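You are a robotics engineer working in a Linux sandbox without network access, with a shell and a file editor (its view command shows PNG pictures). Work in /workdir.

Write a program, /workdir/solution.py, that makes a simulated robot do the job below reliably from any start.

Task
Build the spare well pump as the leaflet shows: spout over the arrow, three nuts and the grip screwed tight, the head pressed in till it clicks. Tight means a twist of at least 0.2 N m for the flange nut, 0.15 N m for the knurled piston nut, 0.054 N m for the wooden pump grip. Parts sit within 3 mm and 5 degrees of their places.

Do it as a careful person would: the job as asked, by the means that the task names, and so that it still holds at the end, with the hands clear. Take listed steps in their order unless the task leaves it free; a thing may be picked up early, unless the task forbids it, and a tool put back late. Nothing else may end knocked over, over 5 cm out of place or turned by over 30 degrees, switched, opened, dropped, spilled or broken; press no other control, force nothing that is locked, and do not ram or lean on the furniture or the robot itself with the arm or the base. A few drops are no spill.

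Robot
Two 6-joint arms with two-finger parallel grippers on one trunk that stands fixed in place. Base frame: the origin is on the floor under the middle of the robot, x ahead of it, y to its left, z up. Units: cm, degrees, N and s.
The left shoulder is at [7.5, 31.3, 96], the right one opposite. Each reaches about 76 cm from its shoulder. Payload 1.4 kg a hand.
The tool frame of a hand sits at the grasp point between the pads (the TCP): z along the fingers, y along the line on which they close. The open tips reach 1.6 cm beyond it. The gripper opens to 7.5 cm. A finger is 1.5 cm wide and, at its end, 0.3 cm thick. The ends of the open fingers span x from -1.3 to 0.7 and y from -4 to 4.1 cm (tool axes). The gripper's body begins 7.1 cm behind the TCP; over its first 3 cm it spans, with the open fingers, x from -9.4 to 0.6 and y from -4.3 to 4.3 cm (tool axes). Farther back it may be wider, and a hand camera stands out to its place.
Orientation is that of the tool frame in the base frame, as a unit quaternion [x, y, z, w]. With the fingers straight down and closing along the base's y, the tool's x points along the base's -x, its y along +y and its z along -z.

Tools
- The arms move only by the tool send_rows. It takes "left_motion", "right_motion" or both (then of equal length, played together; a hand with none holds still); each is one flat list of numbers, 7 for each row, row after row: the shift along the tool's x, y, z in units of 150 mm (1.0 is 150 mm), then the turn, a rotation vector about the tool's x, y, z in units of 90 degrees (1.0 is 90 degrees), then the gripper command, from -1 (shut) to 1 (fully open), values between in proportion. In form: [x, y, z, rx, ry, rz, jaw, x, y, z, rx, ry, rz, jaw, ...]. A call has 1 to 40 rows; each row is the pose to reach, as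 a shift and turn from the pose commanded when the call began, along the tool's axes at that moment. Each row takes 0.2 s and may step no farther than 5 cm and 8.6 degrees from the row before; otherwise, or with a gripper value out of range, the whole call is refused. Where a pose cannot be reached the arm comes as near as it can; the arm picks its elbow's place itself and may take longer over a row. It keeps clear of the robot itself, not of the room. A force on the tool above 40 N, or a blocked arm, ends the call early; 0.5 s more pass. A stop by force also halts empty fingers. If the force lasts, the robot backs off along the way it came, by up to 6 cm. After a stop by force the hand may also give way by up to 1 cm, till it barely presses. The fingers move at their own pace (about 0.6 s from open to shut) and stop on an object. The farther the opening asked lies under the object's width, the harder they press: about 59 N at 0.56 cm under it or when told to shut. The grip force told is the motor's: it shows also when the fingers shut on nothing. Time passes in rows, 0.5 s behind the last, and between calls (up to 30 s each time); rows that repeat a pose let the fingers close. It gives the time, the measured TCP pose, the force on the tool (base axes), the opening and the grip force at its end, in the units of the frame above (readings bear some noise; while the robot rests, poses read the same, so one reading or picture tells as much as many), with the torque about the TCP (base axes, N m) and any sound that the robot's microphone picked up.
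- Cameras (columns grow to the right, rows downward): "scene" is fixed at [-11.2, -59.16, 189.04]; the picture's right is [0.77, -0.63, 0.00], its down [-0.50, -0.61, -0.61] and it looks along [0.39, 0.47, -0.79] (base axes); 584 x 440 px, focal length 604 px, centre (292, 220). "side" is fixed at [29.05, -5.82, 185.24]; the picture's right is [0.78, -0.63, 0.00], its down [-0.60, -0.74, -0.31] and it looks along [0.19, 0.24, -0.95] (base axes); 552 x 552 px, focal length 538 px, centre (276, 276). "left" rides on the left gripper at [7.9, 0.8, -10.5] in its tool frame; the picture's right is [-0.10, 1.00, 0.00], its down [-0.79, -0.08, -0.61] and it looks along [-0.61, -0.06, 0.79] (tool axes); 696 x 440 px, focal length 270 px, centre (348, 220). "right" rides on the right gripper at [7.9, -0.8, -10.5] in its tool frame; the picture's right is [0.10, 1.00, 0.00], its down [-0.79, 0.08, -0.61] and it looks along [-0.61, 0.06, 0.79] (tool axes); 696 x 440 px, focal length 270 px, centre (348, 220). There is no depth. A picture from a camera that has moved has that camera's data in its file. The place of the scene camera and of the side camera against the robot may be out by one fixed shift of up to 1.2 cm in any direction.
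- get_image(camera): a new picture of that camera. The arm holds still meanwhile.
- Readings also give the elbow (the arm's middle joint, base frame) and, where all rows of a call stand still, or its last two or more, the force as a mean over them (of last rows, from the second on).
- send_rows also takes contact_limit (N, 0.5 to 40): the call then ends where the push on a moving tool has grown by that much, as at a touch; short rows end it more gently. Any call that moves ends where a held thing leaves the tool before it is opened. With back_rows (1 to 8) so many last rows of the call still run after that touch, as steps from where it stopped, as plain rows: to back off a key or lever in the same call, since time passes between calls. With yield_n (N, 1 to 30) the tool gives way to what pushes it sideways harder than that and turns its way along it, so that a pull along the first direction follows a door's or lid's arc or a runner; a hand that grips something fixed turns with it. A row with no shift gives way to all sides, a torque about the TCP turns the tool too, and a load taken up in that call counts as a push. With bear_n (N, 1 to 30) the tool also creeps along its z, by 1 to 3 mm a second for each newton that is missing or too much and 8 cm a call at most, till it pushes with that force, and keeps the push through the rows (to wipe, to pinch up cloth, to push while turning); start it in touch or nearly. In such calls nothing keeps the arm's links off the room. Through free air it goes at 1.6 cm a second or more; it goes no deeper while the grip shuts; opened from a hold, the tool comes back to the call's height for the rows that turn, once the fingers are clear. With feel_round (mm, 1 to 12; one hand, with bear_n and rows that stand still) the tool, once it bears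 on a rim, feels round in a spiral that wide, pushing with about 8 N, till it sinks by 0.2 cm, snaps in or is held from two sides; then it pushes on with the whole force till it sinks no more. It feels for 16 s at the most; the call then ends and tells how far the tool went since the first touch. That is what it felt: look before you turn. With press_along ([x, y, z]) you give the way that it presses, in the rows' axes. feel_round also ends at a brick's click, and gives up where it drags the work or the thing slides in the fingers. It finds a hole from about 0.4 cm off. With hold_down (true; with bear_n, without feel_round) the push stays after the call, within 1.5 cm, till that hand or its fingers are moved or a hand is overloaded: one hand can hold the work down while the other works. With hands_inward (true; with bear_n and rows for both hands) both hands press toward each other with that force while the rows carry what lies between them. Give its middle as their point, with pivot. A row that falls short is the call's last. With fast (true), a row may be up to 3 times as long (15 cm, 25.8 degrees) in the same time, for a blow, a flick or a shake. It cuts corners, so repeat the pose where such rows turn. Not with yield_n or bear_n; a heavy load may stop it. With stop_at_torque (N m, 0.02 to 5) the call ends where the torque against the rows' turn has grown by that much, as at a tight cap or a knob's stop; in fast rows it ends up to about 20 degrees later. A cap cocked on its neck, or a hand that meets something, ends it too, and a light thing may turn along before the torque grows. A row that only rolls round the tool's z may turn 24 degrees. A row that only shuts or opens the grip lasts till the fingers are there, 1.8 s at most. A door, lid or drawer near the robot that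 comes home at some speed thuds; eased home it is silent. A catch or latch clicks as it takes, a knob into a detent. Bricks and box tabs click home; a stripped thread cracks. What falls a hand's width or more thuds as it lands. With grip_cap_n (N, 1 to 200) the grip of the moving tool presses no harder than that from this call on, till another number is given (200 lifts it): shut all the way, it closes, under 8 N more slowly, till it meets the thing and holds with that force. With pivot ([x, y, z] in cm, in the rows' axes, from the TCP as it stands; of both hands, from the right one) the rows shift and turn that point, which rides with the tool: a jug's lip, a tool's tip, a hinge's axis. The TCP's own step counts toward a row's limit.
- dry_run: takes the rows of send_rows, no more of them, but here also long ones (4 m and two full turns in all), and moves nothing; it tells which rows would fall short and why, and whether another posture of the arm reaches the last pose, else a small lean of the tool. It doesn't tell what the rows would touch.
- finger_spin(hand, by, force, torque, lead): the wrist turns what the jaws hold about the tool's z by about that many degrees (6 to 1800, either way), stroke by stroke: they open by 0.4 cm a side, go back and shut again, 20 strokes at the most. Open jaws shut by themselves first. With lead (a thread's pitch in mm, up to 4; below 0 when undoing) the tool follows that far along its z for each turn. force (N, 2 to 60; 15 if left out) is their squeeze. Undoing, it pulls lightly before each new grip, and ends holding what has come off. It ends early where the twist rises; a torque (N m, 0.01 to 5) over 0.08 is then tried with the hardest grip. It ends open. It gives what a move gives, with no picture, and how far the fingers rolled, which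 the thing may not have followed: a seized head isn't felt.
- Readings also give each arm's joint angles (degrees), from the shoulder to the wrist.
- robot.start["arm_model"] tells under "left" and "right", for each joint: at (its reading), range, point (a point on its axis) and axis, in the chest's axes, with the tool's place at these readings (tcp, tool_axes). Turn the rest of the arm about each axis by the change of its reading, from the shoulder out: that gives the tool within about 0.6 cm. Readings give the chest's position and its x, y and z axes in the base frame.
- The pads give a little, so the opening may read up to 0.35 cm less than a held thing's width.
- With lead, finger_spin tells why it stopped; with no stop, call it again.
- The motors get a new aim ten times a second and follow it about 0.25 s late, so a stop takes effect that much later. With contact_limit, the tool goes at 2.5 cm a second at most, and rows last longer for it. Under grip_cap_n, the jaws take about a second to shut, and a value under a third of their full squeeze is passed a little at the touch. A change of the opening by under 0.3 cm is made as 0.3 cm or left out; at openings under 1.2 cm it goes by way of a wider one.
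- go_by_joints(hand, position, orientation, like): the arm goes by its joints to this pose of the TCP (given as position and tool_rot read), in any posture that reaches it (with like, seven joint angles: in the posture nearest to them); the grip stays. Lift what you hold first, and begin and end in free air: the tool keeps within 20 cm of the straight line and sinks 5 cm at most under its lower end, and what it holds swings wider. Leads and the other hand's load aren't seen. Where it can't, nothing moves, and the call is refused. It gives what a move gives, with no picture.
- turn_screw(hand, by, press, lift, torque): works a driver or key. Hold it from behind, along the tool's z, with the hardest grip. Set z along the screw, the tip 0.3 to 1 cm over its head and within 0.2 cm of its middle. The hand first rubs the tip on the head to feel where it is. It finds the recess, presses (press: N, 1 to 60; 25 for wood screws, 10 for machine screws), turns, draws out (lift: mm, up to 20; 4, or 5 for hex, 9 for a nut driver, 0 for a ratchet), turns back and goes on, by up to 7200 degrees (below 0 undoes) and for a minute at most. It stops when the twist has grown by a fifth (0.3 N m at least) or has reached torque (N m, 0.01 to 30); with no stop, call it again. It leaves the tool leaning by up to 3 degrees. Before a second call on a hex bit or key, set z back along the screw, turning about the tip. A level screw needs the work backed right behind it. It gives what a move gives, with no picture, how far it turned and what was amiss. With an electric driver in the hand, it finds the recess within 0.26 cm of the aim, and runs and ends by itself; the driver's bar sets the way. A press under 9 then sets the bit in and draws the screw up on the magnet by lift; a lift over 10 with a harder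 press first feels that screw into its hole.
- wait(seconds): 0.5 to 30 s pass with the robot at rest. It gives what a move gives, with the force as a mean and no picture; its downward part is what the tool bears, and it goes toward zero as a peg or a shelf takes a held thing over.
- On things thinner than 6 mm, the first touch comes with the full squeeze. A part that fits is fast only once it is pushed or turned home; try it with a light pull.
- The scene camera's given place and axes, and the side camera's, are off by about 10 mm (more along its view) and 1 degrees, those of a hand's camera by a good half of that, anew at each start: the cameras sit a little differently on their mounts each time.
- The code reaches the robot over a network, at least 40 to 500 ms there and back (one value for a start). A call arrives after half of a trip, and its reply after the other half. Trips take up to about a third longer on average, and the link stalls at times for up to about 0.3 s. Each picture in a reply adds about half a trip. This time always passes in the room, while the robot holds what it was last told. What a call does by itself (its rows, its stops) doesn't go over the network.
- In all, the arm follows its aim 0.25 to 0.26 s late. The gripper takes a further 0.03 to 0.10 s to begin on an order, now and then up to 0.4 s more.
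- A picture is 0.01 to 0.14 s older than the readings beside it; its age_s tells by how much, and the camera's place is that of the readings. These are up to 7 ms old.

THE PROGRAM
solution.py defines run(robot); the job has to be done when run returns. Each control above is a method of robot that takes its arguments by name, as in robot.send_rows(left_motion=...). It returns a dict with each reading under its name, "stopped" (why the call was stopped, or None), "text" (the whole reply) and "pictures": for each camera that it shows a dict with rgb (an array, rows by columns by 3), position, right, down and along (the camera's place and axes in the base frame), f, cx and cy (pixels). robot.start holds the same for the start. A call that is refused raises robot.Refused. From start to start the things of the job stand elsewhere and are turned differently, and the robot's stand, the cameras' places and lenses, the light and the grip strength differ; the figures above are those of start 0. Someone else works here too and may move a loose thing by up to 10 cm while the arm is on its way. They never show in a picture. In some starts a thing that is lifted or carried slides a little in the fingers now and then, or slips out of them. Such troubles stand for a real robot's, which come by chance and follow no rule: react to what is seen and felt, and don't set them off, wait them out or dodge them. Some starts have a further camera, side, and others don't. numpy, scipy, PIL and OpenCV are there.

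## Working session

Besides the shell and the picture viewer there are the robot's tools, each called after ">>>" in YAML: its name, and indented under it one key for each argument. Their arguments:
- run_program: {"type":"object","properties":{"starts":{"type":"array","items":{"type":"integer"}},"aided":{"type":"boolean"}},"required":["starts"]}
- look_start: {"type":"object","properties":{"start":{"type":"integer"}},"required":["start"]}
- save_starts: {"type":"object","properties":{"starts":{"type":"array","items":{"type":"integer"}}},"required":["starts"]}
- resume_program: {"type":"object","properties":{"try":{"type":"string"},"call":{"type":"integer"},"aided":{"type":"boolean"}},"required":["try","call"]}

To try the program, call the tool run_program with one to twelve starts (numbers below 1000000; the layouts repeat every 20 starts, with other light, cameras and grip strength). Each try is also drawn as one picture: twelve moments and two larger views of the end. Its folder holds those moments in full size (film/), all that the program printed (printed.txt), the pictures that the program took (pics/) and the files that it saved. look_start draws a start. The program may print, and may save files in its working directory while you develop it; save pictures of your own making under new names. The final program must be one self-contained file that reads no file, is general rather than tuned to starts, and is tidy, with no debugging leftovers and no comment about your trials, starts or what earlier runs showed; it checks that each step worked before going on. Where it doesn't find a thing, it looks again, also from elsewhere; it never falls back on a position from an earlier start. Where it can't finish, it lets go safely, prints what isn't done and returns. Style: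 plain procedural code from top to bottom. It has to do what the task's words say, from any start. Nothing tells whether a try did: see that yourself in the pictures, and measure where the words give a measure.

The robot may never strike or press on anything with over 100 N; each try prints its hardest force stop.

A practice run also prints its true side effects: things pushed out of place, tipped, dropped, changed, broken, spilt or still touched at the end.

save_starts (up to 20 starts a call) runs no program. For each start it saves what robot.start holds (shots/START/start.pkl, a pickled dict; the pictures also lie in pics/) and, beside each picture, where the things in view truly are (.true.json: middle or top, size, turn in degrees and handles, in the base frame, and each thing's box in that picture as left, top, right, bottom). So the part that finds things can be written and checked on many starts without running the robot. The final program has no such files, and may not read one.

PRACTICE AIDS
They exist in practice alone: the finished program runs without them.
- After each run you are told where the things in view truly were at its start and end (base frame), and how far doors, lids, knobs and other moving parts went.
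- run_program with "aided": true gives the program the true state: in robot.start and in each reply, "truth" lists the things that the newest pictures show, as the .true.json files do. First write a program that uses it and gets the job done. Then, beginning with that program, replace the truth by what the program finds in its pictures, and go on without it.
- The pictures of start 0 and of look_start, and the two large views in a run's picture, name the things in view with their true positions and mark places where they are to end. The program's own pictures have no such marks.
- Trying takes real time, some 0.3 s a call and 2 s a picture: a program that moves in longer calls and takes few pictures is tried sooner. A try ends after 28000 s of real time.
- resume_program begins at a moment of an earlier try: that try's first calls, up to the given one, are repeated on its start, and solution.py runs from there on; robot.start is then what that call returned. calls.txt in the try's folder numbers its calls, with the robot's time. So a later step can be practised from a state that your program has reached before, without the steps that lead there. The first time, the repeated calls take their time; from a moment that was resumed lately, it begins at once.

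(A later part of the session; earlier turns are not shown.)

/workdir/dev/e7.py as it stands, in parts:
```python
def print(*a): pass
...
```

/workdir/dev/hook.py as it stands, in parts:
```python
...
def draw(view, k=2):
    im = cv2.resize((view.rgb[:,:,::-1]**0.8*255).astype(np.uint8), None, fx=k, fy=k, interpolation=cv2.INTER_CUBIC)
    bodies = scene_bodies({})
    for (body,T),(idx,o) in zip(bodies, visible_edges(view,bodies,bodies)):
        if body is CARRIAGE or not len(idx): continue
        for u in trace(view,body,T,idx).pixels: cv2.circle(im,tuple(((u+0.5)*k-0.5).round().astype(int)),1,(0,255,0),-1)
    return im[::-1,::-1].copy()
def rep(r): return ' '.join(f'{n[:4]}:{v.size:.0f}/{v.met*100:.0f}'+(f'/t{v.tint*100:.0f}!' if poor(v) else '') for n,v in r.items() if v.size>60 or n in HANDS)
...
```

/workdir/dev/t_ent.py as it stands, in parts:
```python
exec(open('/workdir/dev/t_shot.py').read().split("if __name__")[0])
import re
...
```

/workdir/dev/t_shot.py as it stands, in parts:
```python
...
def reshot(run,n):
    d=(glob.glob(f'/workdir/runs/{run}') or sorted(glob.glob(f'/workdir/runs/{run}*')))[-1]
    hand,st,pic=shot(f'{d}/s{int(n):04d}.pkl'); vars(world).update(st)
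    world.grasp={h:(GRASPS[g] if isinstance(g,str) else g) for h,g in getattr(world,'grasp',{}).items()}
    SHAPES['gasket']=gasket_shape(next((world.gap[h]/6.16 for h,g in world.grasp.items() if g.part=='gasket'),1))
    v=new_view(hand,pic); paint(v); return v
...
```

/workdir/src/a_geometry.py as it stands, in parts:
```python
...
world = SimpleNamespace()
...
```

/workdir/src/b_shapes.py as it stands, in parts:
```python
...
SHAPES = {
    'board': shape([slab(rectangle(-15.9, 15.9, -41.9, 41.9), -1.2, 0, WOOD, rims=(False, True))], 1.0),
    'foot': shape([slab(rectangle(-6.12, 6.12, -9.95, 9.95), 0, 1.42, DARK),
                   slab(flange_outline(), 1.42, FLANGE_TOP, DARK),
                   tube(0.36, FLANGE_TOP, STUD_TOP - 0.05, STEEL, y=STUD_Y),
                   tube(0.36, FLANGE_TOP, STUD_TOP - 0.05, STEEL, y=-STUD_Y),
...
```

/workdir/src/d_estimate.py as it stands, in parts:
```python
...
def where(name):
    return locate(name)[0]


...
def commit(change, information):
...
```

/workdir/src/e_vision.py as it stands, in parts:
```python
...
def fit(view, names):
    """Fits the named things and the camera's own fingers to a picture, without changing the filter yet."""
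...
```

```bash
cd /workdir; awk '/set the barrel on/{c++} c==1' runs/052_start0/log.txt | sed -e 's/  */ /g' | cut -c1-260 | head -75
```

```text
>>>> set the barrel on
>> reach left barrel (67.82 43.12 83.92 h-0.2 p54.9 r0.1)
>> park right
#301 t482 r n11 (27.10 -37.94 100.95 h9.8 p20.2 r0.1) lag[ 0. 0. -0.04] [-0.1 -0. -0.1] F[-2.1, 0.9, -2.2] T[-0.01, -0.04, 0.03] g7.49/0.1 
#302 t486 l n10 (62.19 41.05 90.57 h7.6 p57.8 r0.4) lag[0.64 0.08 0.53] [ 1.1 -2.5 -0.5] F[-3.4, -0.6, 0.6] T[0.02, -0.06, -0.06] g7.38/0.0 
#303 t487 l n2 (65.11 43.24 86.93 h-0.2 p57.3 r0.9) lag[0.58 0.12 0.69] [ 0.9 -2.4 -0. ] F[-2.6, -0.9, 1.2] T[-0.02, 0.06, 0.02] g7.38/0.0 
#304 look l dT[-0.17 -0.09 0.02 0.16 -0.26 -0.15] boar:399/100 barr:672/98 pist:468/91 left:290/100 |
>> expect barrel 672/0.98/0.98
#305 t489 l n2 (67.27 43.22 85.55 h-0.3 p57.3 r1.0) lag[0.69 0.12 0.76] [ 0.9 -2.4 -0.1] F[-2.7, -1.8, 1.1] T[0.02, 0.01, -0.01] g7.38/0.0 
#306 look l dT[-0.04 0.06 -0.02 -0.11 -0.04 -0.06] boar:362/100 barr:653/87 pist:509/93 left:290/100 |
#307 t491 l n1 (68.57 43.30 84.79 h-0.4 p57.2 r1.1) lag[0.76 0.2 0.86] [ 1. -2.3 -0.3] F[-3.8, -1.2, 0.6] T[0.0, 0.02, 0.0] g7.38/0.0 
#308 t492 l n1 (68.08 43.14 84.04 h0.1 p55.4 r0.3) lag[0.95 0.21 0.86] [ 1.1 -2.6 -0.1] F[1.6, 1.0, 0.2] T[0.01, -0.01, -0.02] g7.38/0.1 
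#309 t493 l n1 (67.95 43.11 83.87 h0.0 p55.2 r0.2) lag[0.91 0.19 0.73] [ 1.1 -2.6 -0.1] F[5.2, 0.9, -0.7] T[-0.01, 0.06, -0.04] g7.38/0.1 
#310 t495 l n3 (67.88 43.19 83.74 h0.1 p54.9 r0.1) lag[0.84 0.26 0.61] [ 1.1 -2.2 0. ] F[2.1, 0.4, 0.4] T[-0.03, -0.02, 0.0] g5.6/58.9 {'grip_cap_n': 200} 
#311 t496 l n2 (66.73 43.04 85.62 h0.0 p51.7 r-0.4) lag[-0.38 0.03 -0.81] [ 0.4 0.9 -0.4] F[-4.7, -0.9, -5.6] T[0.0, -0.1, 0.03] g5.6/59.4 
#312 look l dT[ 0.16 -0.18 0.01 0.31 0.25 -0.07] boar:434/100 barr:950/96 pist:650/89 left:196/100 | barrel d[ 0.02 -0.22 -0.13] off[14.01 38.84 -4.76] tilt2.9
>> expect barrel 950/0.96/0.77
#313 t499 l n3 (61.80 33.73 90.59 h9.5 p48.7 r-0.5) lag[-0.52 -0.11 -1.02] [ 0.4 0.6 -0.6] F[5.7, -0.3, -5.0] T[0.05, -0.08, -0.01] g5.6/59.2 
#314 t502 l n8 (50.86 4.20 90.25 h-1.0 p52.0 r1.0) lag[-0.48 0.46 -1.23] [ 1.8 0.1 -0.8] F[-2.3, 2.5, -3.6] T[0.05, -0.08, 0.04] g5.6/59.5 
>> watch right
#315 t505 r n11 (50.47 -5.28 85.83 h80.0 p64.7 r0.0) lag[0.07 0. 0.1 ] [-0.3 0.1 -0. ] F[-3.8, -0.7, 1.7] T[0.03, 0.0, -0.06] g7.49/0.0 
#316 look r dT[-0.1 -0.14 -0.06 0.23 -0.03 -0.39] boar:192/100 foot:687/89 barr:542/89 popp:76/96 pist:125/71 righ:239/98 | barrel d[-0.14 0.12 -0.28] off[-1.8 0.61 -0.26] tilt2.9
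#317 look l dT[ 0.07 -0. -0.01 0.1 0.12 0.45] boar:452/100 head:332/94 grip:68/90 barr:962/92 seal:115/91 left:193/97 | barrel d[0.03 0. 0.16] off[-1.76 0.61 -0.1 ] tilt2.6
>> expect barrel 542/0.89/0.77 962/0.92/0.75
>> enter left barrel
#318 t509 l n1 (51.08 4.21 88.79 h-0.7 p52.2 r0.7) lag[-0.26 0.53 -1.05] [ 1.7 -0.4 -0.4] F[-1.1, 0.8, -2.8] T[0.03, -0.09, -0.01] g5.6/58.4 
#319 t510 l n1 (51.47 4.09 89.63 h-1.1 p51.8 r0.9) lag[-0.8 0.75 -1.86] [ 2.4 1.7 -0.8] F[0.1, -1.1, -5.5] T[0.0, 0.05, 0.11] g5.6/59.0 
#320 t512 l n1 (51.50 3.94 89.89 h-0.8 p53.1 r0.9) lag[-1.11 0.8 -2.22] [ 3.1 2.4 -0.8] F[-0.5, 0.4, -5.5] T[0.03, 0.12, -0.06] g5.6/58.8 
#321 t513 l n1 (51.60 3.93 89.96 h-1.1 p54.1 r0.6) lag[-1.04 0.82 -2.13] [ 3.5 2.2 -1.2] F[1.5, -2.2, -4.6] T[0.08, 0.14, -0.05] g5.6/58.8 
#322 t514 l n1 (51.65 3.88 89.95 h-0.8 p54.3 r0.6) lag[-1.01 0.8 -2.12] [ 4. 2. -1.4] F[-4.0, 3.1, -5.3] T[0.08, 0.1, -0.12] g5.6/59.1 
#323 t515 l n1 (51.68 3.91 89.94 h-0.9 p54.2 r0.5) lag[-0.98 0.82 -2.14] [ 4.3 1.8 -1.7] F[-1.1, 1.2, -4.8] T[0.08, 0.1, -0.09] g5.6/58.9 
#324 t516 l n1 (51.68 3.91 89.94 h-0.9 p54.2 r0.5) lag[-0.96 0.84 -2.15] [ 4.4 1.7 -1.6] F[-0.1, 1.2, -3.6] T[0.11, 0.1, -0.12] g5.6/59.0 
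#325 t517 l n1 (51.72 3.90 90.11 h-0.5 p53.9 r0.0) lag[-0.89 0.85 -2. ] [ 3.9 1.8 -1.2] F[0.0, -0.5, -3.2] T[0.11, 0.12, -0.05] g5.6/58.9 
>> nudged ['barrel', 'nut1']
#326 look r dT[ 0.02 0.02 -0.01 -0.04 0.02 0.04] boar:195/100 foot:687/87 barr:546/94 popp:66/92 pist:125/76 righ:239/99 | barrel d[-1.07 0.3 -0.07] off[-1.54 0.29 -0.24] tilt5.5
#327 look l dT[ 0.01 0. 0.02 0.02 -0.02 0.08] boar:425/96 head:395/97 barr:762/80 seal:123/89 left:188/95 | barrel d[-0.01 -0.21 0.02] off[-1.54 0.08 -0.23] tilt5.3
#328 t520 l n1 (51.77 3.72 90.03 h-0.7 p58.9 r-0.5) lag[-0.83 0.66 -2.2 ] [ 3.7 2.1 -1.4] F[2.7, -2.0, -3.5] T[0.03, 0.18, -0.13] g5.6/59.4 
#329 t521 l n1 (51.80 3.77 89.98 h-0.5 p59.0 r-0.5) lag[-0.84 0.56 -2.23] [ 3.3 2.2 -1.7] F[0.9, -2.5, -4.0] T[0.05, 0.15, -0.06] g5.63/58.4 
#330 t522 l n1 (51.76 3.73 90.02 h-0.3 p59.1 r-0.5) lag[-0.88 0.42 -2.19] [ 3. 2.2 -1.8] F[0.9, -1.6, -4.7] T[0.04, 0.13, -0.1] g5.63/59.5 
#331 t524 l n1 (51.83 3.80 90.03 h-0.1 p59.3 r-0.5) lag[-0.85 0.35 -2.16] [ 2.8 2. -1.8] F[-1.3, -0.7, -5.0] T[-0.04, 0.07, -0.03] g5.63/59.2 
#332 t525 l n1 (51.81 3.82 90.14 h-0.4 p59.4 r-0.5) lag[-0.87 0.3 -2.06] [ 2.5 1.7 -2. ] F[3.4, -4.2, -4.5] T[0.04, 0.13, -0.07] g5.63/58.9 
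#333 t526 l n1 (51.89 3.80 90.24 h-0.0 p59.2 r-0.4) lag[-0.85 0.22 -1.91] [ 2.3 1.7 -1.9] F[-3.3, 0.4, -5.0] T[-0.04, 0.07, -0.07] g5.63/59.1 
#334 t527 l n1 (51.90 3.81 90.23 h-0.2 p59.2 r-0.3) lag[-0.88 0.15 -1.9 ] [ 2.3 1.6 -2. ] F[-2.5, -0.5, -2.6] T[-0.01, 0.12, -0.07] g5.63/59.2 
#335 t528 l n1 (51.95 3.85 90.24 h-0.2 p59.3 r-0.4) lag[-0.86 0.12 -1.87] [ 2. 1.5 -2. ] F[0.0, -1.4, -3.5] T[-0.07, 0.09, -0.06] g5.63/59.4 
>> nudged ['barrel']
#336 look r dT[ 0.01 0. -0.01 -0.01 0.01 0.02] boar:198/100 foot:674/87 barr:496/95 popp:72/94 pist:125/78 righ:239/100 | barrel d[-1.19 0.26 0.01] off[-1.46 0.15 -0.1 ] tilt7.0
#337 look l dT[ 0.03 -0.09 -0.02 0.23 0.06 -0.05] boar:461/100 head:489/99 barr:687/82 seal:123/88 left:167/100 | barrel d[-0.02 -0.35 0. ] off[-1.49 -0.19 -0.09] tilt6.9
#338 t531 l n1 (51.87 3.76 90.07 h-0.9 p66.1 r-0.4) lag[-0.64 0.02 -2.15] [ 2.1 1.5 -2. ] F[-0.6, -2.3, -3.5] T[-0.06, 0.16, 0.01] g5.63/58.8 
#339 t532 l n1 (51.83 3.88 90.16 h-0.7 p66.1 r-0.2) lag[-0.61 0.05 -2.07] [ 2.1 1.4 -2. ] F[-0.6, -0.6, -4.5] T[-0.09, 0.06, -0.12] g5.63/59.0 
#340 t533 l n1 (51.83 3.88 90.15 h-0.7 p66.1 r-0.2) lag[-0.62 0.05 -2.08] [ 2. 1.3 -2. ] F[0.4, -1.1, -6.0] T[-0.11, 0.02, -0.09] g5.63/59.4 
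#341 t534 l n1 (51.83 3.89 90.15 h-0.7 p66.1 r-0.2) lag[-0.62 0.07 -2.08] [ 2. 1.2 -1.9] F[0.9, -2.8, -4.7] T[-0.06, 0.07, -0.14] g5.63/59.2 
#342 t536 l n1 (51.84 3.89 90.15 h-0.5 p66.1 r-0.2) lag[-0.61 0.08 -2.08] [ 2. 1.2 -1.8] F[-2.0, -0.1, -5.5] T[-0.11, 0.08, -0.1] g5.63/58.8 
#343 t537 l n1 (51.85 3.89 90.15 h-0.7 p66.1 r-0.1) lag[-0.6 0.1 -2.08] [ 2.1 1.1 -1.8] F[-1.2, -0.5, -5.1] T[-0.07, 0.1, -0.04] g5.63/59.2 
#344 t538 l n1 (51.80 3.93 90.23 h-0.7 p66.1 r-0.1) lag[-0.63 0.15 -2. ] [ 2.1 1.1 -1.9] F[-0.3, -1.4, -6.7] T[-0.08, 0.0, -0.07] g5.63/58.9 
#345 t539 l n1 (51.85 3.94 90.25 h-0.6 p66.0 r0.0) lag[-0.63 0.21 -1.96] [ 2.3 1.2 -1.8] F[-2.9, 0.5, -4.4] T[-0.08, 0.05, -0.05] g5.63/58.6 
>> nudged ['barrel']
#346 look r dT[ 0. 0. -0. -0.01 0.01 0. ] boar:198/100 foot:677/87 barr:487/95 popp:78/96 pist:125/72 righ:239/100 | barrel d[-1.26 0.3 0.08] off[-1.54 0.38 -0.06] tilt7.5
#347 look l dT[-0.01 -0.01 -0.01 0.06 -0. 0.11] boar:353/100 head:365/97 barr:795/85 seal:127/92 left:124/100 | barrel d[-0.02 -0.28 -0.01] off[-1.55 0.11 -0.07] tilt7.4
#348 t542 l n1 (51.75 4.00 90.21 h-1.0 p72.8 r0.7) lag[-0.49 0.32 -2.03] [ 3.4 1.7 -1.4] F[0.4, -0.7, -2.5] T[0.04, 0.15, -0.13] g5.63/59.2 
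#349 t543 l n1 (51.83 4.08 90.20 h-1.0 p73.6 r0.6) lag[-0.47 0.5 -2.02] [ 4. 1.3 -1.1] F[-3.6, 1.0, -3.3] T[0.08, 0.09, 0.06] g5.63/59.1 
#350 t544 l n1 (51.84 4.09 90.15 h-1.0 p73.6 r0.3) lag[-0.47 0.68 -2.06] [ 4.2 1. -0.9] F[-2.7, 0.8, -2.4] T[0.05, -0.01, -0.01] g5.63/58.6 
#351 t545 l n1 (51.91 4.00 90.06 h-0.9 p73.0 r0.2) lag[-0.39 0.78 -2.14] [ 4.3 1.3 -0.6] F[-2.6, 1.6, -3.7] T[0.08, -0.01, -0.03] g5.63/58.7 
#352 t546 l n1 (51.79 3.87 90.14 h-1.3 p73.0 r-0.1) lag[-0.41 0.76 -2.09] [ 4.1 1.6 -0.6] F[1.3, -2.6, -5.5] T[0.09, -0.04, 0.08] g5.63/59.3 
#353 t548 l n1 (51.73 3.82 90.14 h-1.3 p73.4 r-0.2) lag[-0.49 0.69 -2.09] [ 3.9 1.5 -0.6] F[-0.8, 0.2, -2.9] T[0.09, 0.07, 0.05] g5.63/59.5 
#354 t549 l n1 (51.79 3.92 90.09 h-1.1 p73.3 r-0.2) lag[-0.5 0.74 -2.12] [ 3.9 1.5 -0.5] F[-2.3, 1.5, -3.4] T[0.07, 0.11, 0.1] g5.63/59.0 
#355 t550 l n1 (51.79 3.92 90.09 h-1.1 p73.3 r-0.2) lag[-0.52 0.77 -2.12] [ 3.8 1.5 -0.4] F[-2.9, 0.1, -3.0] T[0.05, 0.13, 0.09] g5.63/59.0 
>> nudged ['barrel']
#356 look r dT[ 0. 0. -0. -0. 0. 0.] boar:196/100 foot:674/89 barr:493/94 popp:73/93 pist:125/65 righ:239/98 | barrel d[-1.28 0.28 0.09] off[-1.51 0.29 -0.22] tilt7.3
#357 look l dT[-0.06 0.04 0.01 -0.13 -0.1 -0.04] boar:132/100 barr:819/87 seal:138/98 left:115/100 | barrel d[-0. -0.21 -0. ] off[-1.52 0.08 -0.23] tilt7.3
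#358 t553 l n1 (51.53 3.91 89.48 h-1.5 p79.4 r1.6) lag[-0.57 0.83 -2.76] [ 5.5 2.7 -0.3] F[-5.8, 3.1, -1.5] T[0.1, 0.38, -0.18] g5.63/59.1 
#359 t554 l n1 (51.47 3.88 89.28 h-1.5 p79.9 r2.0) lag[-0.77 0.8 -2.92] [ 6.1 3.3 -0.4] F[-11.0, 2.3, 0.4] T[0.17, 0.82, 0.27] g5.63/58.8 
#360 t555 l n1 (51.53 3.86 88.89 h-1.5 p79.9 r2.0) lag[-0.89 0.74 -3.28] [ 6.1 4. -0.3] F[-11.7, 0.9, 0.0] T[0.04, 0.94, 0.3] g5.63/59.1 
#361 t556 l n1 (51.57 3.85 88.65 h-1.6 p79.9 r2.2) lag[-0.92 0.66 -3.52] [ 6.3 4.6 -0.3] F[-11.6, -1.2, 1.0] T[0.07, 1.06, 0.57] g5.63/58.9 
#362 t558 l n1 (51.58 3.89 88.60 h-1.6 p80.1 r2.1) lag[-0.91 0.6 -3.57] [ 6.2 4.5 -0.3] F[-16.8, -0.7, 3.1] T[0.12, 1.61, 0.69] g5.63/59.0 
#363 t559 l n1 (51.46 3.96 88.67 h-1.6 p80.4 r2.0) lag[-1.01 0.61 -3.51] [ 6. 4.2 -0.4] F[-10.3, -3.5, -2.2] T[0.02, 0.99, 0.65] g5.63/59.2 
```

```bash
cd /workdir; for s in 0 2 6; do echo "--- $s"; grep -E "look|expect|reach|set_down|!!!!|>> lay|nudged" runs/052_start$s/log.txt | sed -e 's/  */ /g' -e 's/dT\[[^]]*\]//' | cut -c1-220 | awk '/lay the gasket/{exit} {print}' | grep -B5 -A1 '!!!!' | head -50; done; cat dev/t_shot.py dev/off.py
```

```text
--- 0
>> lay seal (72.93 -25.09 73.20 tilt0.0@0 yaw0.0)
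>>>> bring the foot within reach
>> reach left piston (48.69 -5.62 88.48 h0.9 p70.0 r-0.0)
#22 look l  boar:275/100 head:311/95 foot:640/87 seal:114/87 left:273/100 pist:384/47/t91! |
>> expect piston 384/0.47/0.91
!!!! Trouble('the piston is not where it should be') ['place_foot', 'move_aside', 'pick', 'reach', 'expect']
>> lay piston (48.88 -5.47 73.20 tilt0.0@0 yaw0.0)
--
#65 t124 l n1 (74.09 51.11 89.91 h0.0 p63.4 r-1.2) lag[-0.77 -0.28 0.46] [ 0. -2.7 0.1] F[-1.1, -1.0, -2.0] T[0.0, -0.11, 0.03] g0.66/59.2 ['left hand out of reach, approached as far as the arm can: row 1 (row 1: the arm
#66 t125 l n5 (73.78 51.01 88.94 h0.2 p61.8 r-1.6) lag[-1.1 -0.38 0.15] [-0.3 -1.2 0.2] F[1.6, 1.7, -3.9] T[-0.04, -0.1, -0.05] g0.66/59.6 ['left hand out of reach, approached as far as the arm can: row 2 (row 2: the arm
>> lay piston (73.80 51.22 73.18 tilt0.0@0 yaw-0.0)
#69 look l  left:273/100 barr:284/18/t99! pist:258/59/t36! |
>> expect piston 258/0.59/0.36
!!!! Trouble('the piston is not where it should be') ['place_foot', 'move_aside', 'set_down', 'expect']
>> lay piston (71.88 50.70 73.20 tilt0.0@0 yaw0.0)
--- 2
>> set_down right piston
#30 look r  boar:268/100 pist:422/91 righ:171/38/t74! | piston d[ 0.03 -0.1 -0.09] off[ -7.06 -55.02 -11.28] tilt2.4
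>> lay piston (56.62 -14.08 73.19 tilt0.0@0 yaw-15.0)
#37 look r  righ:101/94 boar:438/61/t3! pist:391/36/t66! |
>> expect piston 391/0.36/0.66
!!!! Trouble('the piston is not where it should be') ['place_foot', 'move_aside', 'set_down', 'expect']
>> lay piston (56.95 -14.07 73.20 tilt0.0@0 yaw0.0)
>>>> bring the foot within reach
>> reach left poppet (43.17 10.79 77.04 h0.1 p40.0 r0.0)
#60 look l  boar:678/100 head:169/93 foot:804/94 barr:555/93 gask:122/100 grip:187/80 nut1:167/97 nut2:139/90 pist:421/94 seal:246/74 left:252/94 popp:308/21/t27! |
>> expect poppet 308/0.21/0.27
!!!! Trouble('the poppet is not where it should be') ['place_foot', 'move_aside', 'pick', 'reach', 'expect']
>> lay poppet (52.32 9.48 73.20 tilt0.0@0 yaw0.0)
--
>> set_down right piston
#92 look r  boar:405/97 pist:397/90 righ:170/25/t53! | piston d[-0.06 -0.06 -0.11] off[ -9.23 -57.26 -11.15] tilt1.9
>> lay piston (54.32 -15.78 73.18 tilt0.0@0 yaw-14.5)
#98 look r  boar:408/98 righ:101/97 pist:386/41/t53! |
>> expect piston 386/0.41/0.53
!!!! Trouble('the piston is not where it should be') ['place_foot', 'move_aside', 'set_down', 'expect']
--- 6
#109 look l  pist:355/89 left:233/100 |
>> expect piston 355/0.89/0.89
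>> reach right piston (56.68 -15.80 88.42 h-25.2 p70.0 r-0.1)
#112 look r  righ:222/96 pist:422/43/t61! |
>> expect piston 422/0.43/0.61
!!!! Trouble('the piston is not where it should be') ['place_foot', 'move_aside', 'pick', 'reach', 'expect']
>> nudged ['piston']
exec(open('/workdir/dev/off.py').read())
def reshot(run,n):
    d=(glob.glob(f'/workdir/runs/{run}') or sorted(glob.glob(f'/workdir/runs/{run}*')))[-1]
    hand,st,pic=shot(f'{d}/s{int(n):04d}.pkl'); vars(world).update(st)
    world.grasp={h:(GRASPS[g] if isinstance(g,str) else g) for h,g in getattr(world,'grasp',{}).items()}
    SHAPES['gasket']=gasket_shape(next((world.gap[h]/6.16 for h,g in world.grasp.items() if g.part=='gasket'),1))
    v=new_view(hand,pic); paint(v); return v
def nextshot(run,n):
    hand,st,pic=shot(f'/workdir/runs/{run}/s{int(n):04d}.pkl')
    for h in HANDS: note_pose(h,st['read'][h])
    world.gap=st['gap']; v=new_view(hand,pic); paint(v); return v
def shots(run,a,b): return [n for n in sorted(int(f[-8:-4]) for f in glob.glob(f'/workdir/runs/{run}/s0*.pkl')) if a<=n<=b]
if __name__=='__main__':
  ims=[]
  for n in sys.argv[2:]:
    v=reshot(sys.argv[1],n); t0=time.time(); r=digest(v); print(n,f'{time.time()-t0:.1f}s',rep(r))
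    for h,g in world.grasp.items(): print('   ',h,g.part,'tilt',round(between(where(g.part)[:3,2],Z),1),apply(world.frames[g.part].T,g.point)-g.pads)
    ims.append(draw(v)[100:700,400:1000])
  cv2.imwrite('/workdir/v/a.png',np.hstack(ims))
import pickle,glob,sys,os,time
def load(*parts):
    return '\n'.join(open(f).read() for p in parts for f in sorted(glob.glob(f'/workdir/src/{p}*.py')))
exec(compile(load('[a-z]'),'sol','exec'))
np.set_printoptions(precision=2, suppress=True, linewidth=180)
TN={'pump foot':'foot','rubber gasket':'gasket','brass poppet':'poppet','pump barrel':'barrel','pump piston':'piston','leather seal':'seal','flange nut':'nut','knurled piston nut':'knurl','pump head':'head','wooden pump grip':'grip','pump board':'board'}
MID={'foot':(-0.7,0,3.2),'gasket':(0,0,.15),'poppet':(0,0,1.62),'barrel':(2.65,0,6.22),'piston':(0,0,8.25),'seal':(0,0,.7),'nut':(0,0,.8),'knurl':(0,0,1.3),'head':(0,0,1.38),'grip':(0,0,1.94),'board':(0,0,0)}
def truth_poses(L):
    out={}
    for t in L:
        n=TN[t['name']]; T=shift(*t['centre'])@turn(Z,t['yaw']-90)@shift(*-np.array(MID[n]))
        if n=='nut':
            n='nut1' if 'nut1' not in out or norm(out['nut1'][0][:3,3]-T[:3,3])<0.5 else 'nut2'
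        out[n]=(T,t.get('tilt',0))
    if 'head' in out and 'gasket' in out and 'board' not in out:
        G=out['gasket'][0]; B=G@shift(-10,29,-0.8); out['board']=(B,0)
    if 'board' in out and out['board'][0][0,0]<0: out['board']=(out['board'][0]@turn(Z,180),0)
    return out
def draw(view,names=None,k=2,gamma=1):
    im=cv2.resize((view.rgb[:,:,::-1]**gamma*255).astype(np.uint8),None,fx=k,fy=k,interpolation=cv2.INTER_CUBIC)
    bodies=scene_bodies({})
    for (body,T),(idx,o) in zip(bodies,visible_edges(view,bodies,bodies)):
        if body is CARRIAGE or not len(idx): continue
        for u in trace(view,body,T,idx).pixels: cv2.circle(im,tuple(((u+0.5)*k-0.5).round().astype(int)),0 if k<3 else 1,(0,255,0),-1)
    return im[::-1,::-1].copy()
def rep(r): return ' '.join(f'{n}:{v.size:.0f}/{v.met:.2f}/{v.tint:.2f}' for n,v in r.items())
def shot(f):
    hand,state,pic=pickle.load(open(f,'rb')); pic['rgb']=cv2.imdecode(pic['rgb'],1); return hand,pickle.loads(state),pic
def ck(path):
    d=pickle.load(open('/workdir/runs/'+path,'rb')); d.pop('calls'); vars(world).update(d)
def hp(T):
    return f'({T[0,3]:.2f} {T[1,3]:.2f} {T[2,3]:.2f} h{heading_of(T):.1f} p{between(T[:3,2],-Z):.1f} r{np.degrees(np.arcsin(T[2,1])):.1f})'
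def pp(T): return f'({T[0,3]:.2f} {T[1,3]:.2f} {T[2,3]:.2f} tilt{between(T[:3,2],Z):.1f}@{bearing(T[:3,2]):.0f} yaw{bearing(T[:3,0]):.1f})'
```

```bash
cd /workdir; python - <<'E'
import cv2,numpy as np
ims=[]
for r,n in (('052_start0',22),('052_start0',69),('052_start2',30),('052_start2',37),('052_start2',92),('052_start6',112)):
    im=cv2.imread(f'runs/{r}/o{n:04d}.jpg'); im=cv2.resize(im[0:880,250:1150],None,fx=0.66,fy=0.66,interpolation=cv2.INTER_AREA); cv2.putText(im,f'{r} {n}',(5,20),0,0.7,(0,0,255),2); ims.append(im)
cv2.imwrite('v/a.png',np.vstack([np.hstack(ims[:3]),np.hstack(ims[3:])]))
E
```

```text
(no output)
```

View /workdir/v/a.png

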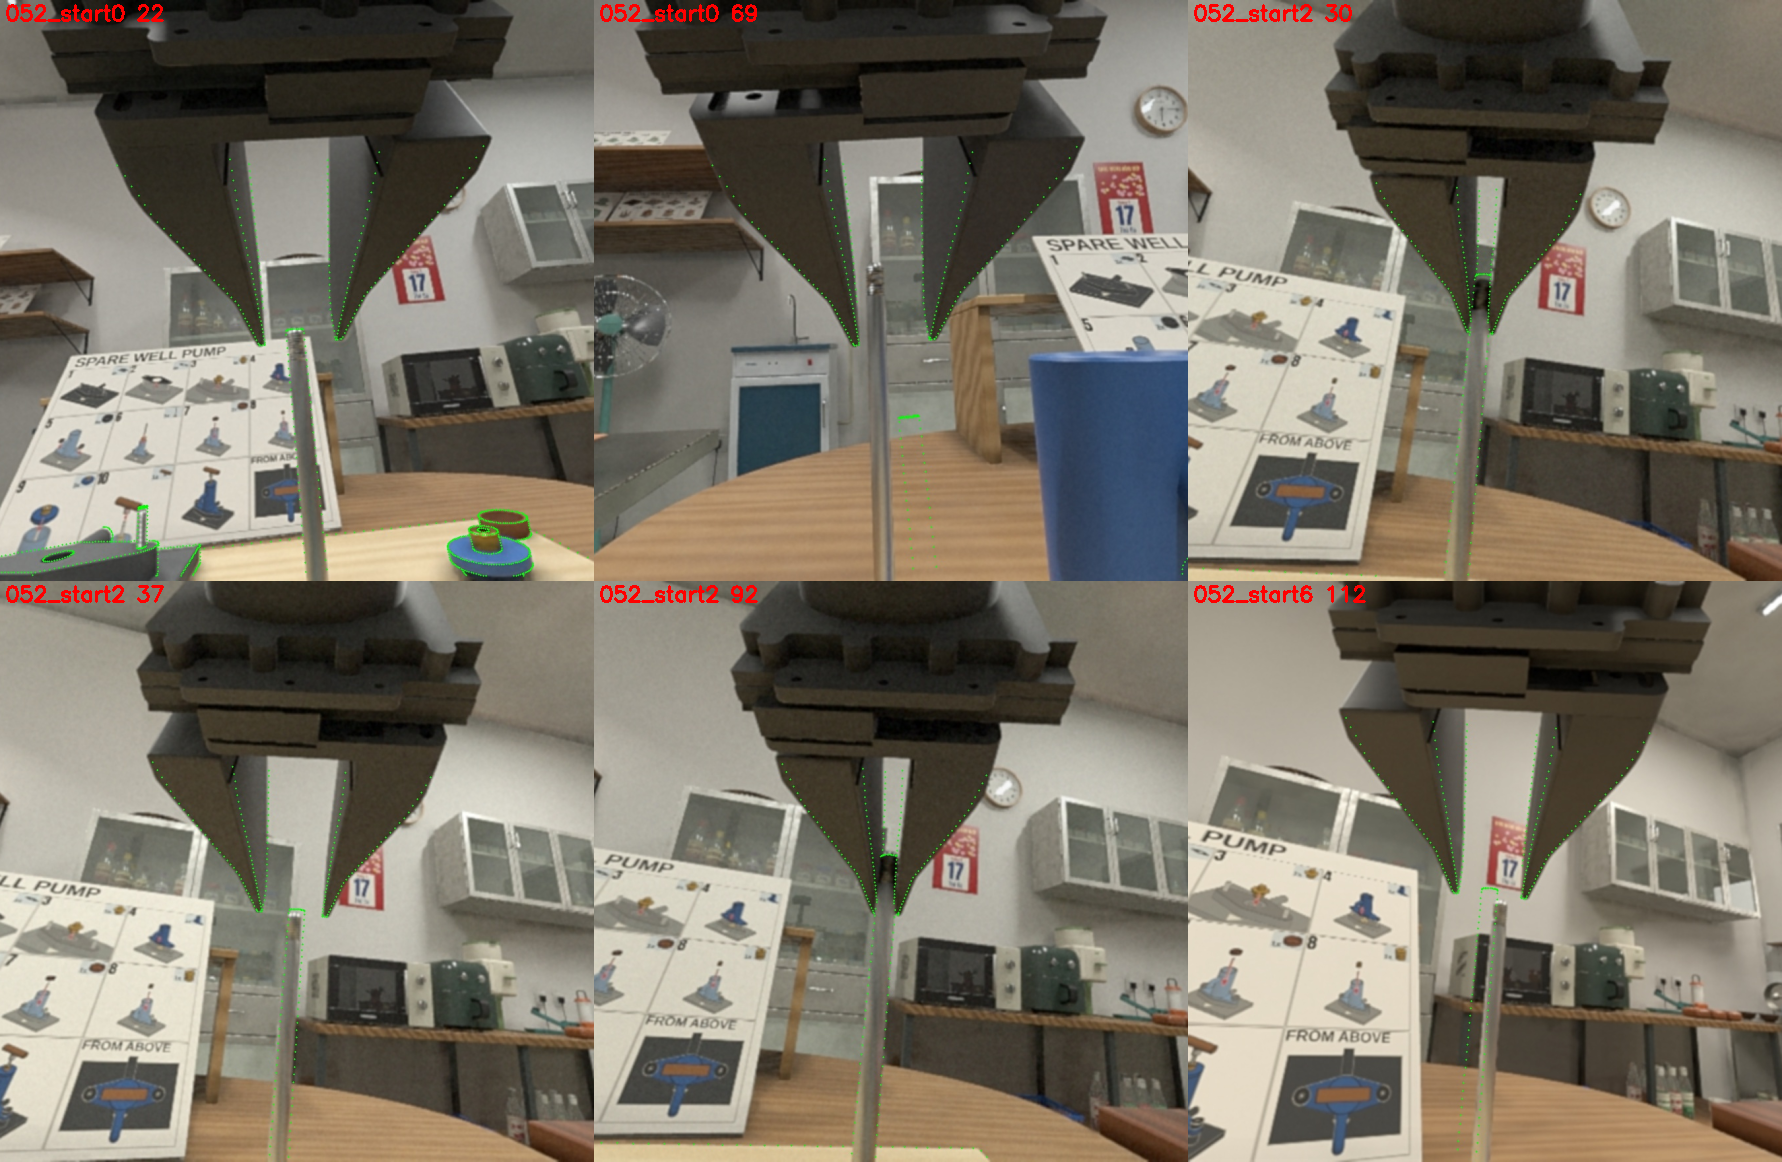

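```bash
cd /workdir; sed -n '/set_down right piston/,/!!!!/p' runs/052_start2/log.txt | head -24 | sed -e 's/  */ /g' | cut -c1-250; grep -B22 -m1 '!!!!' runs/052_start6/log.txt | sed -e 's/  */ /g' | cut -c1-250; python - <<'E'
exec(open('/workdir/dev/t_shot.py').read().split("if __name__")[0])
ims=[]
for run,n in (('052_start2',30),('052_start2',92)):
    v=reshot(run,n)
    names=[name for name in world.frames if name in SHAPES and name not in world.covered]
    ims.append(draw(v,k=4)[300:1300,1050:1750])
    ch,inf,r=fit(v,names); print(rep(r)); commit(ch,inf); v.T=where(v.hand+' lens')
    ims.append(draw(v,k=4)[300:1300,1050:1750])
cv2.imwrite('v/a.png',cv2.resize(np.hstack(ims),None,fx=.7,fy=.7,interpolation=cv2.INTER_AREA))
E
```

```text
>> set_down right piston
>> park left
#29 t48 r n4 (56.10 -14.10 89.82 h-14.2 p69.6 r-1.6) lag[-0.31 -0.15 -0.87] [-1.2 2. 0.7] F[2.1, 2.1, -2.3] T[-0.02, 0.06, 0.0] g0.72/52.0 
#30 look r dT[ 0.08 -0.03 0.01 0.04 0.13 -0.29] boar:268/100 pist:422/91 righ:171/38/t74! | piston d[ 0.03 -0.1 -0.09] off[ -7.06 -55.02 -11.28] tilt2.4
#31 t49 r n1 (55.99 -13.95 88.71 h-14.4 p70.0 r-1.2) lag[-0.28 0.01 -0.4 ] [-0.8 1.3 0.6] F[0.8, 0.4, -1.6] T[0.03, -0.03, 0.06] g0.72/52.3 
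#32 t50 r n1 (56.13 -14.08 88.80 h-15.1 p70.4 r-0.4) lag[-0.38 -0.1 -0.68] [-0.8 1.8 0.4] F[-0.1, 0.7, -1.8] T[-0.01, 0.04, 0.01] g0.72/52.7 
#33 t51 r n1 (56.25 -13.97 88.98 h-15.1 p70.8 r-0.1) lag[-0.38 -0.1 -0.78] [-0.8 1.9 0.3] F[-2.3, -1.2, -1.5] T[0.0, -0.01, 0.03] g0.72/52.3 
#34 t52 r n3 (56.34 -13.98 88.63 h-15.1 p71.2 r0.1) lag[-0.29 -0.11 -0.48] [-0.7 1.5 0.3] F[-0.7, 0.0, 0.8] T[-0.06, 0.09, 0.09] g0.72/51.8 
#35 t53 r n2 (56.54 -13.98 88.89 h-15.1 p71.9 r0.8) lag[-0.09 -0.11 -0.22] [-0.2 0.7 0.3] F[1.1, 1.0, -1.2] T[0.03, 0.03, 0.02] g2.62/0.1 {'grip_cap_n': 200} 
#36 t54 r n2 (52.96 -13.04 90.06 h-15.0 p72.0 r0.9) lag[ 0.09 -0.04 -0.08] [ 0. -0.1 0.2] F[1.6, 0.9, -2.1] T[-0.01, -0.03, 0.0] g2.62/0.0 
>> lay piston (56.62 -14.08 73.19 tilt0.0@0 yaw-15.0)
#37 look r dT[ 0. 0. 0.01 0.01 -0. 0.01] righ:101/94 boar:438/61/t3! pist:391/36/t66! |
>> expect piston 391/0.36/0.66
!!!! Trouble('the piston is not where it should be') ['place_foot', 'move_aside', 'set_down', 'expect']
>> set_down right piston
>> park left
#91 t134 r n2 (53.72 -15.80 89.90 h-14.6 p69.3 r-0.5) lag[-0.38 -0.06 -0.59] [-0.4 1.6 0.5] F[0.0, -0.3, -4.1] T[0.02, -0.04, 0.07] g0.72/52.0 
#92 look r dT[ 0. -0.05 -0.02 0.08 0. -0.08] boar:405/97 pist:397/90 righ:170/25/t53! | piston d[-0.06 -0.06 -0.11] off[ -9.23 -57.26 -11.15] tilt1.9
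#93 t135 r n1 (53.63 -15.81 88.53 h-14.7 p69.3 r-0.9) lag[-0.42 -0.1 -0.58] [-0.6 1.9 0.3] F[-1.8, -2.9, -0.4] T[0.01, 0.01, 0.04] g0.72/52.0 
#94 t136 r n1 (53.94 -15.70 88.96 h-14.8 p70.6 r0.1) lag[-0.46 -0.09 -0.68] [-0.5 2.1 0.5] F[-1.1, -0.9, -1.1] T[-0.01, -0.02, 0.04] g0.72/52.2 
#95 t137 r n3 (54.10 -15.67 88.48 h-14.9 p71.0 r0.5) lag[-0.31 -0.06 -0.5 ] [-0.3 1.6 0.4] F[0.1, 1.0, 0.7] T[-0.02, 0.12, 0.07] g0.72/51.9 
#96 t138 r n2 (54.29 -15.62 88.76 h-15.0 p72.1 r0.8) lag[-0.11 -0.01 -0.22] [-0.3 0.4 0.2] F[-1.7, -0.4, -0.2] T[-0.04, 0.07, 0.0] g2.55/0.1 {'grip_cap_n': 200} 
#97 t139 r n3 (50.65 -14.66 89.97 h-15.0 p72.2 r0.9) lag[ 0.04 -0.01 -0.03] [-0. -0.2 0. ] F[2.5, 0.5, -1.5] T[0.03, -0.02, -0.01] g2.55/0.1 
>> lay piston (54.32 -15.78 73.18 tilt0.0@0 yaw-14.5)
#99 t170 l n2 (55.86 -14.26 89.77 h-44.5 p69.1 r-0.4) lag[-1.24 -0.36 -1.36] [ 1.4 1.3 -0.2] F[-0.5, -0.2, -3.6] T[-0.03, -0.08, 0.0] g0.55/49.9 
#100 look l dT[ 0.11 -0.04 -0. 0.08 0.19 -0.06] boar:101/100 pist:387/93 left:187/86 | piston d[-2.73 2.78 -0.23] off[ -3.84 -47.72 -11.24] tilt15.9
>> expect piston 387/0.93/0.76
>> set_down left piston
>> park right
#101 t174 l n2 (56.43 -15.19 89.69 h-44.6 p82.4 r-0.7) lag[-1.12 -0.37 -1.31] [1.7 1.6 0.3] F[0.8, 0.0, 0.1] T[0.05, 0.08, 0.0] g0.55/50.2 
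#102 look l dT[ 0. 0. 0. 0. -0. 0.] pist:396/96 left:189/83 | piston d[-0.02 0.01 -0. ] off[ -0.66 -51.25 -11.7 ] tilt2.4
#103 t176 l n1 (56.34 -15.29 87.98 h-44.9 p82.2 r-0.7) lag[-1.2 -0.46 -1.52] [1.8 1.8 0. ] F[-4.2, 3.2, -0.7] T[0.03, 0.03, 0.0] g0.55/49.5 
#104 t177 l n1 (56.59 -15.38 89.06 h-45.0 p83.8 r-0.5) lag[-1.24 -0.46 -1.75] [ 2.2 2.4 -0.1] F[2.7, -3.5, -3.7] T[0.09, 0.09, 0.03] g0.55/50.0 
#105 t178 l n1 (56.70 -15.47 89.34 h-45.2 p85.3 r-0.4) lag[-1.23 -0.44 -1.5 ] [ 1.9 1.9 -0.3] F[-3.1, 3.4, 0.2] T[0.02, 0.05, 0.01] g0.55/50.1 
#106 t179 l n3 (56.71 -15.58 88.83 h-45.2 p85.3 r-0.4) lag[-1.22 -0.55 -1.36] [ 1.8 1.9 -0.3] F[0.1, -0.4, -0.8] T[0.04, 0.08, 0.03] g0.55/49.7 
#107 t181 l n2 (56.92 -15.65 89.69 h-45.2 p87.4 r-0.3) lag[-1.04 -0.59 -0.49] [ 0.4 0.4 -0.3] F[0.9, -0.2, -0.9] T[0.04, 0.07, -0.01] g2.54/0.0 {'grip_cap_n': 200} 
#108 t182 l n3 (53.11 -13.44 89.59 h-45.3 p87.4 r-0.3) lag[-1.01 -0.63 -0.3 ] [-0. 0. -0.2] F[2.5, -3.0, -1.2] T[-0.01, 0.01, 0.02] g2.54/0.1 
>> lay piston (57.01 -15.84 73.17 tilt0.0@0 yaw-45.1)
#109 look l dT[ 0.01 0.02 0. -0.02 0.02 0.09] pist:355/89 left:233/100 |
>> expect piston 355/0.89/0.89
>> reach right piston (56.68 -15.80 88.42 h-25.2 p70.0 r-0.1)
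>> park left
#110 t187 l n15 (26.18 37.44 100.94 h-9.6 p20.1 r0.0) lag[-0.81 -0.56 -0.08] [-0. -0.1 0.1] F[-1.0, -1.8, -2.1] T[-0.02, -0.01, 0.04] g2.54/0.1 
#111 t190 r n10 (53.21 -14.31 89.90 h-24.9 p69.7 r-0.1) lag[-0.06 -0.12 0.11] [0.1 0.3 0.3] F[-2.4, -2.2, 1.5] T[-0.01, 0.09, 0.05] g2.58/0.1 
#112 look r dT[0. 0. 0. 0. 0. 0.] righ:222/96 pist:422/43/t61! |
>> expect piston 422/0.43/0.61
!!!! Trouble('the piston is not where it should be') ['place_foot', 'move_aside', 'pick', 'reach', 'expect']
board:268/1.00/1.00 piston:422/0.91/0.55 right:171/0.38/0.74
board:405/0.97/0.97 piston:397/0.90/0.43 right:170/0.25/0.53
```

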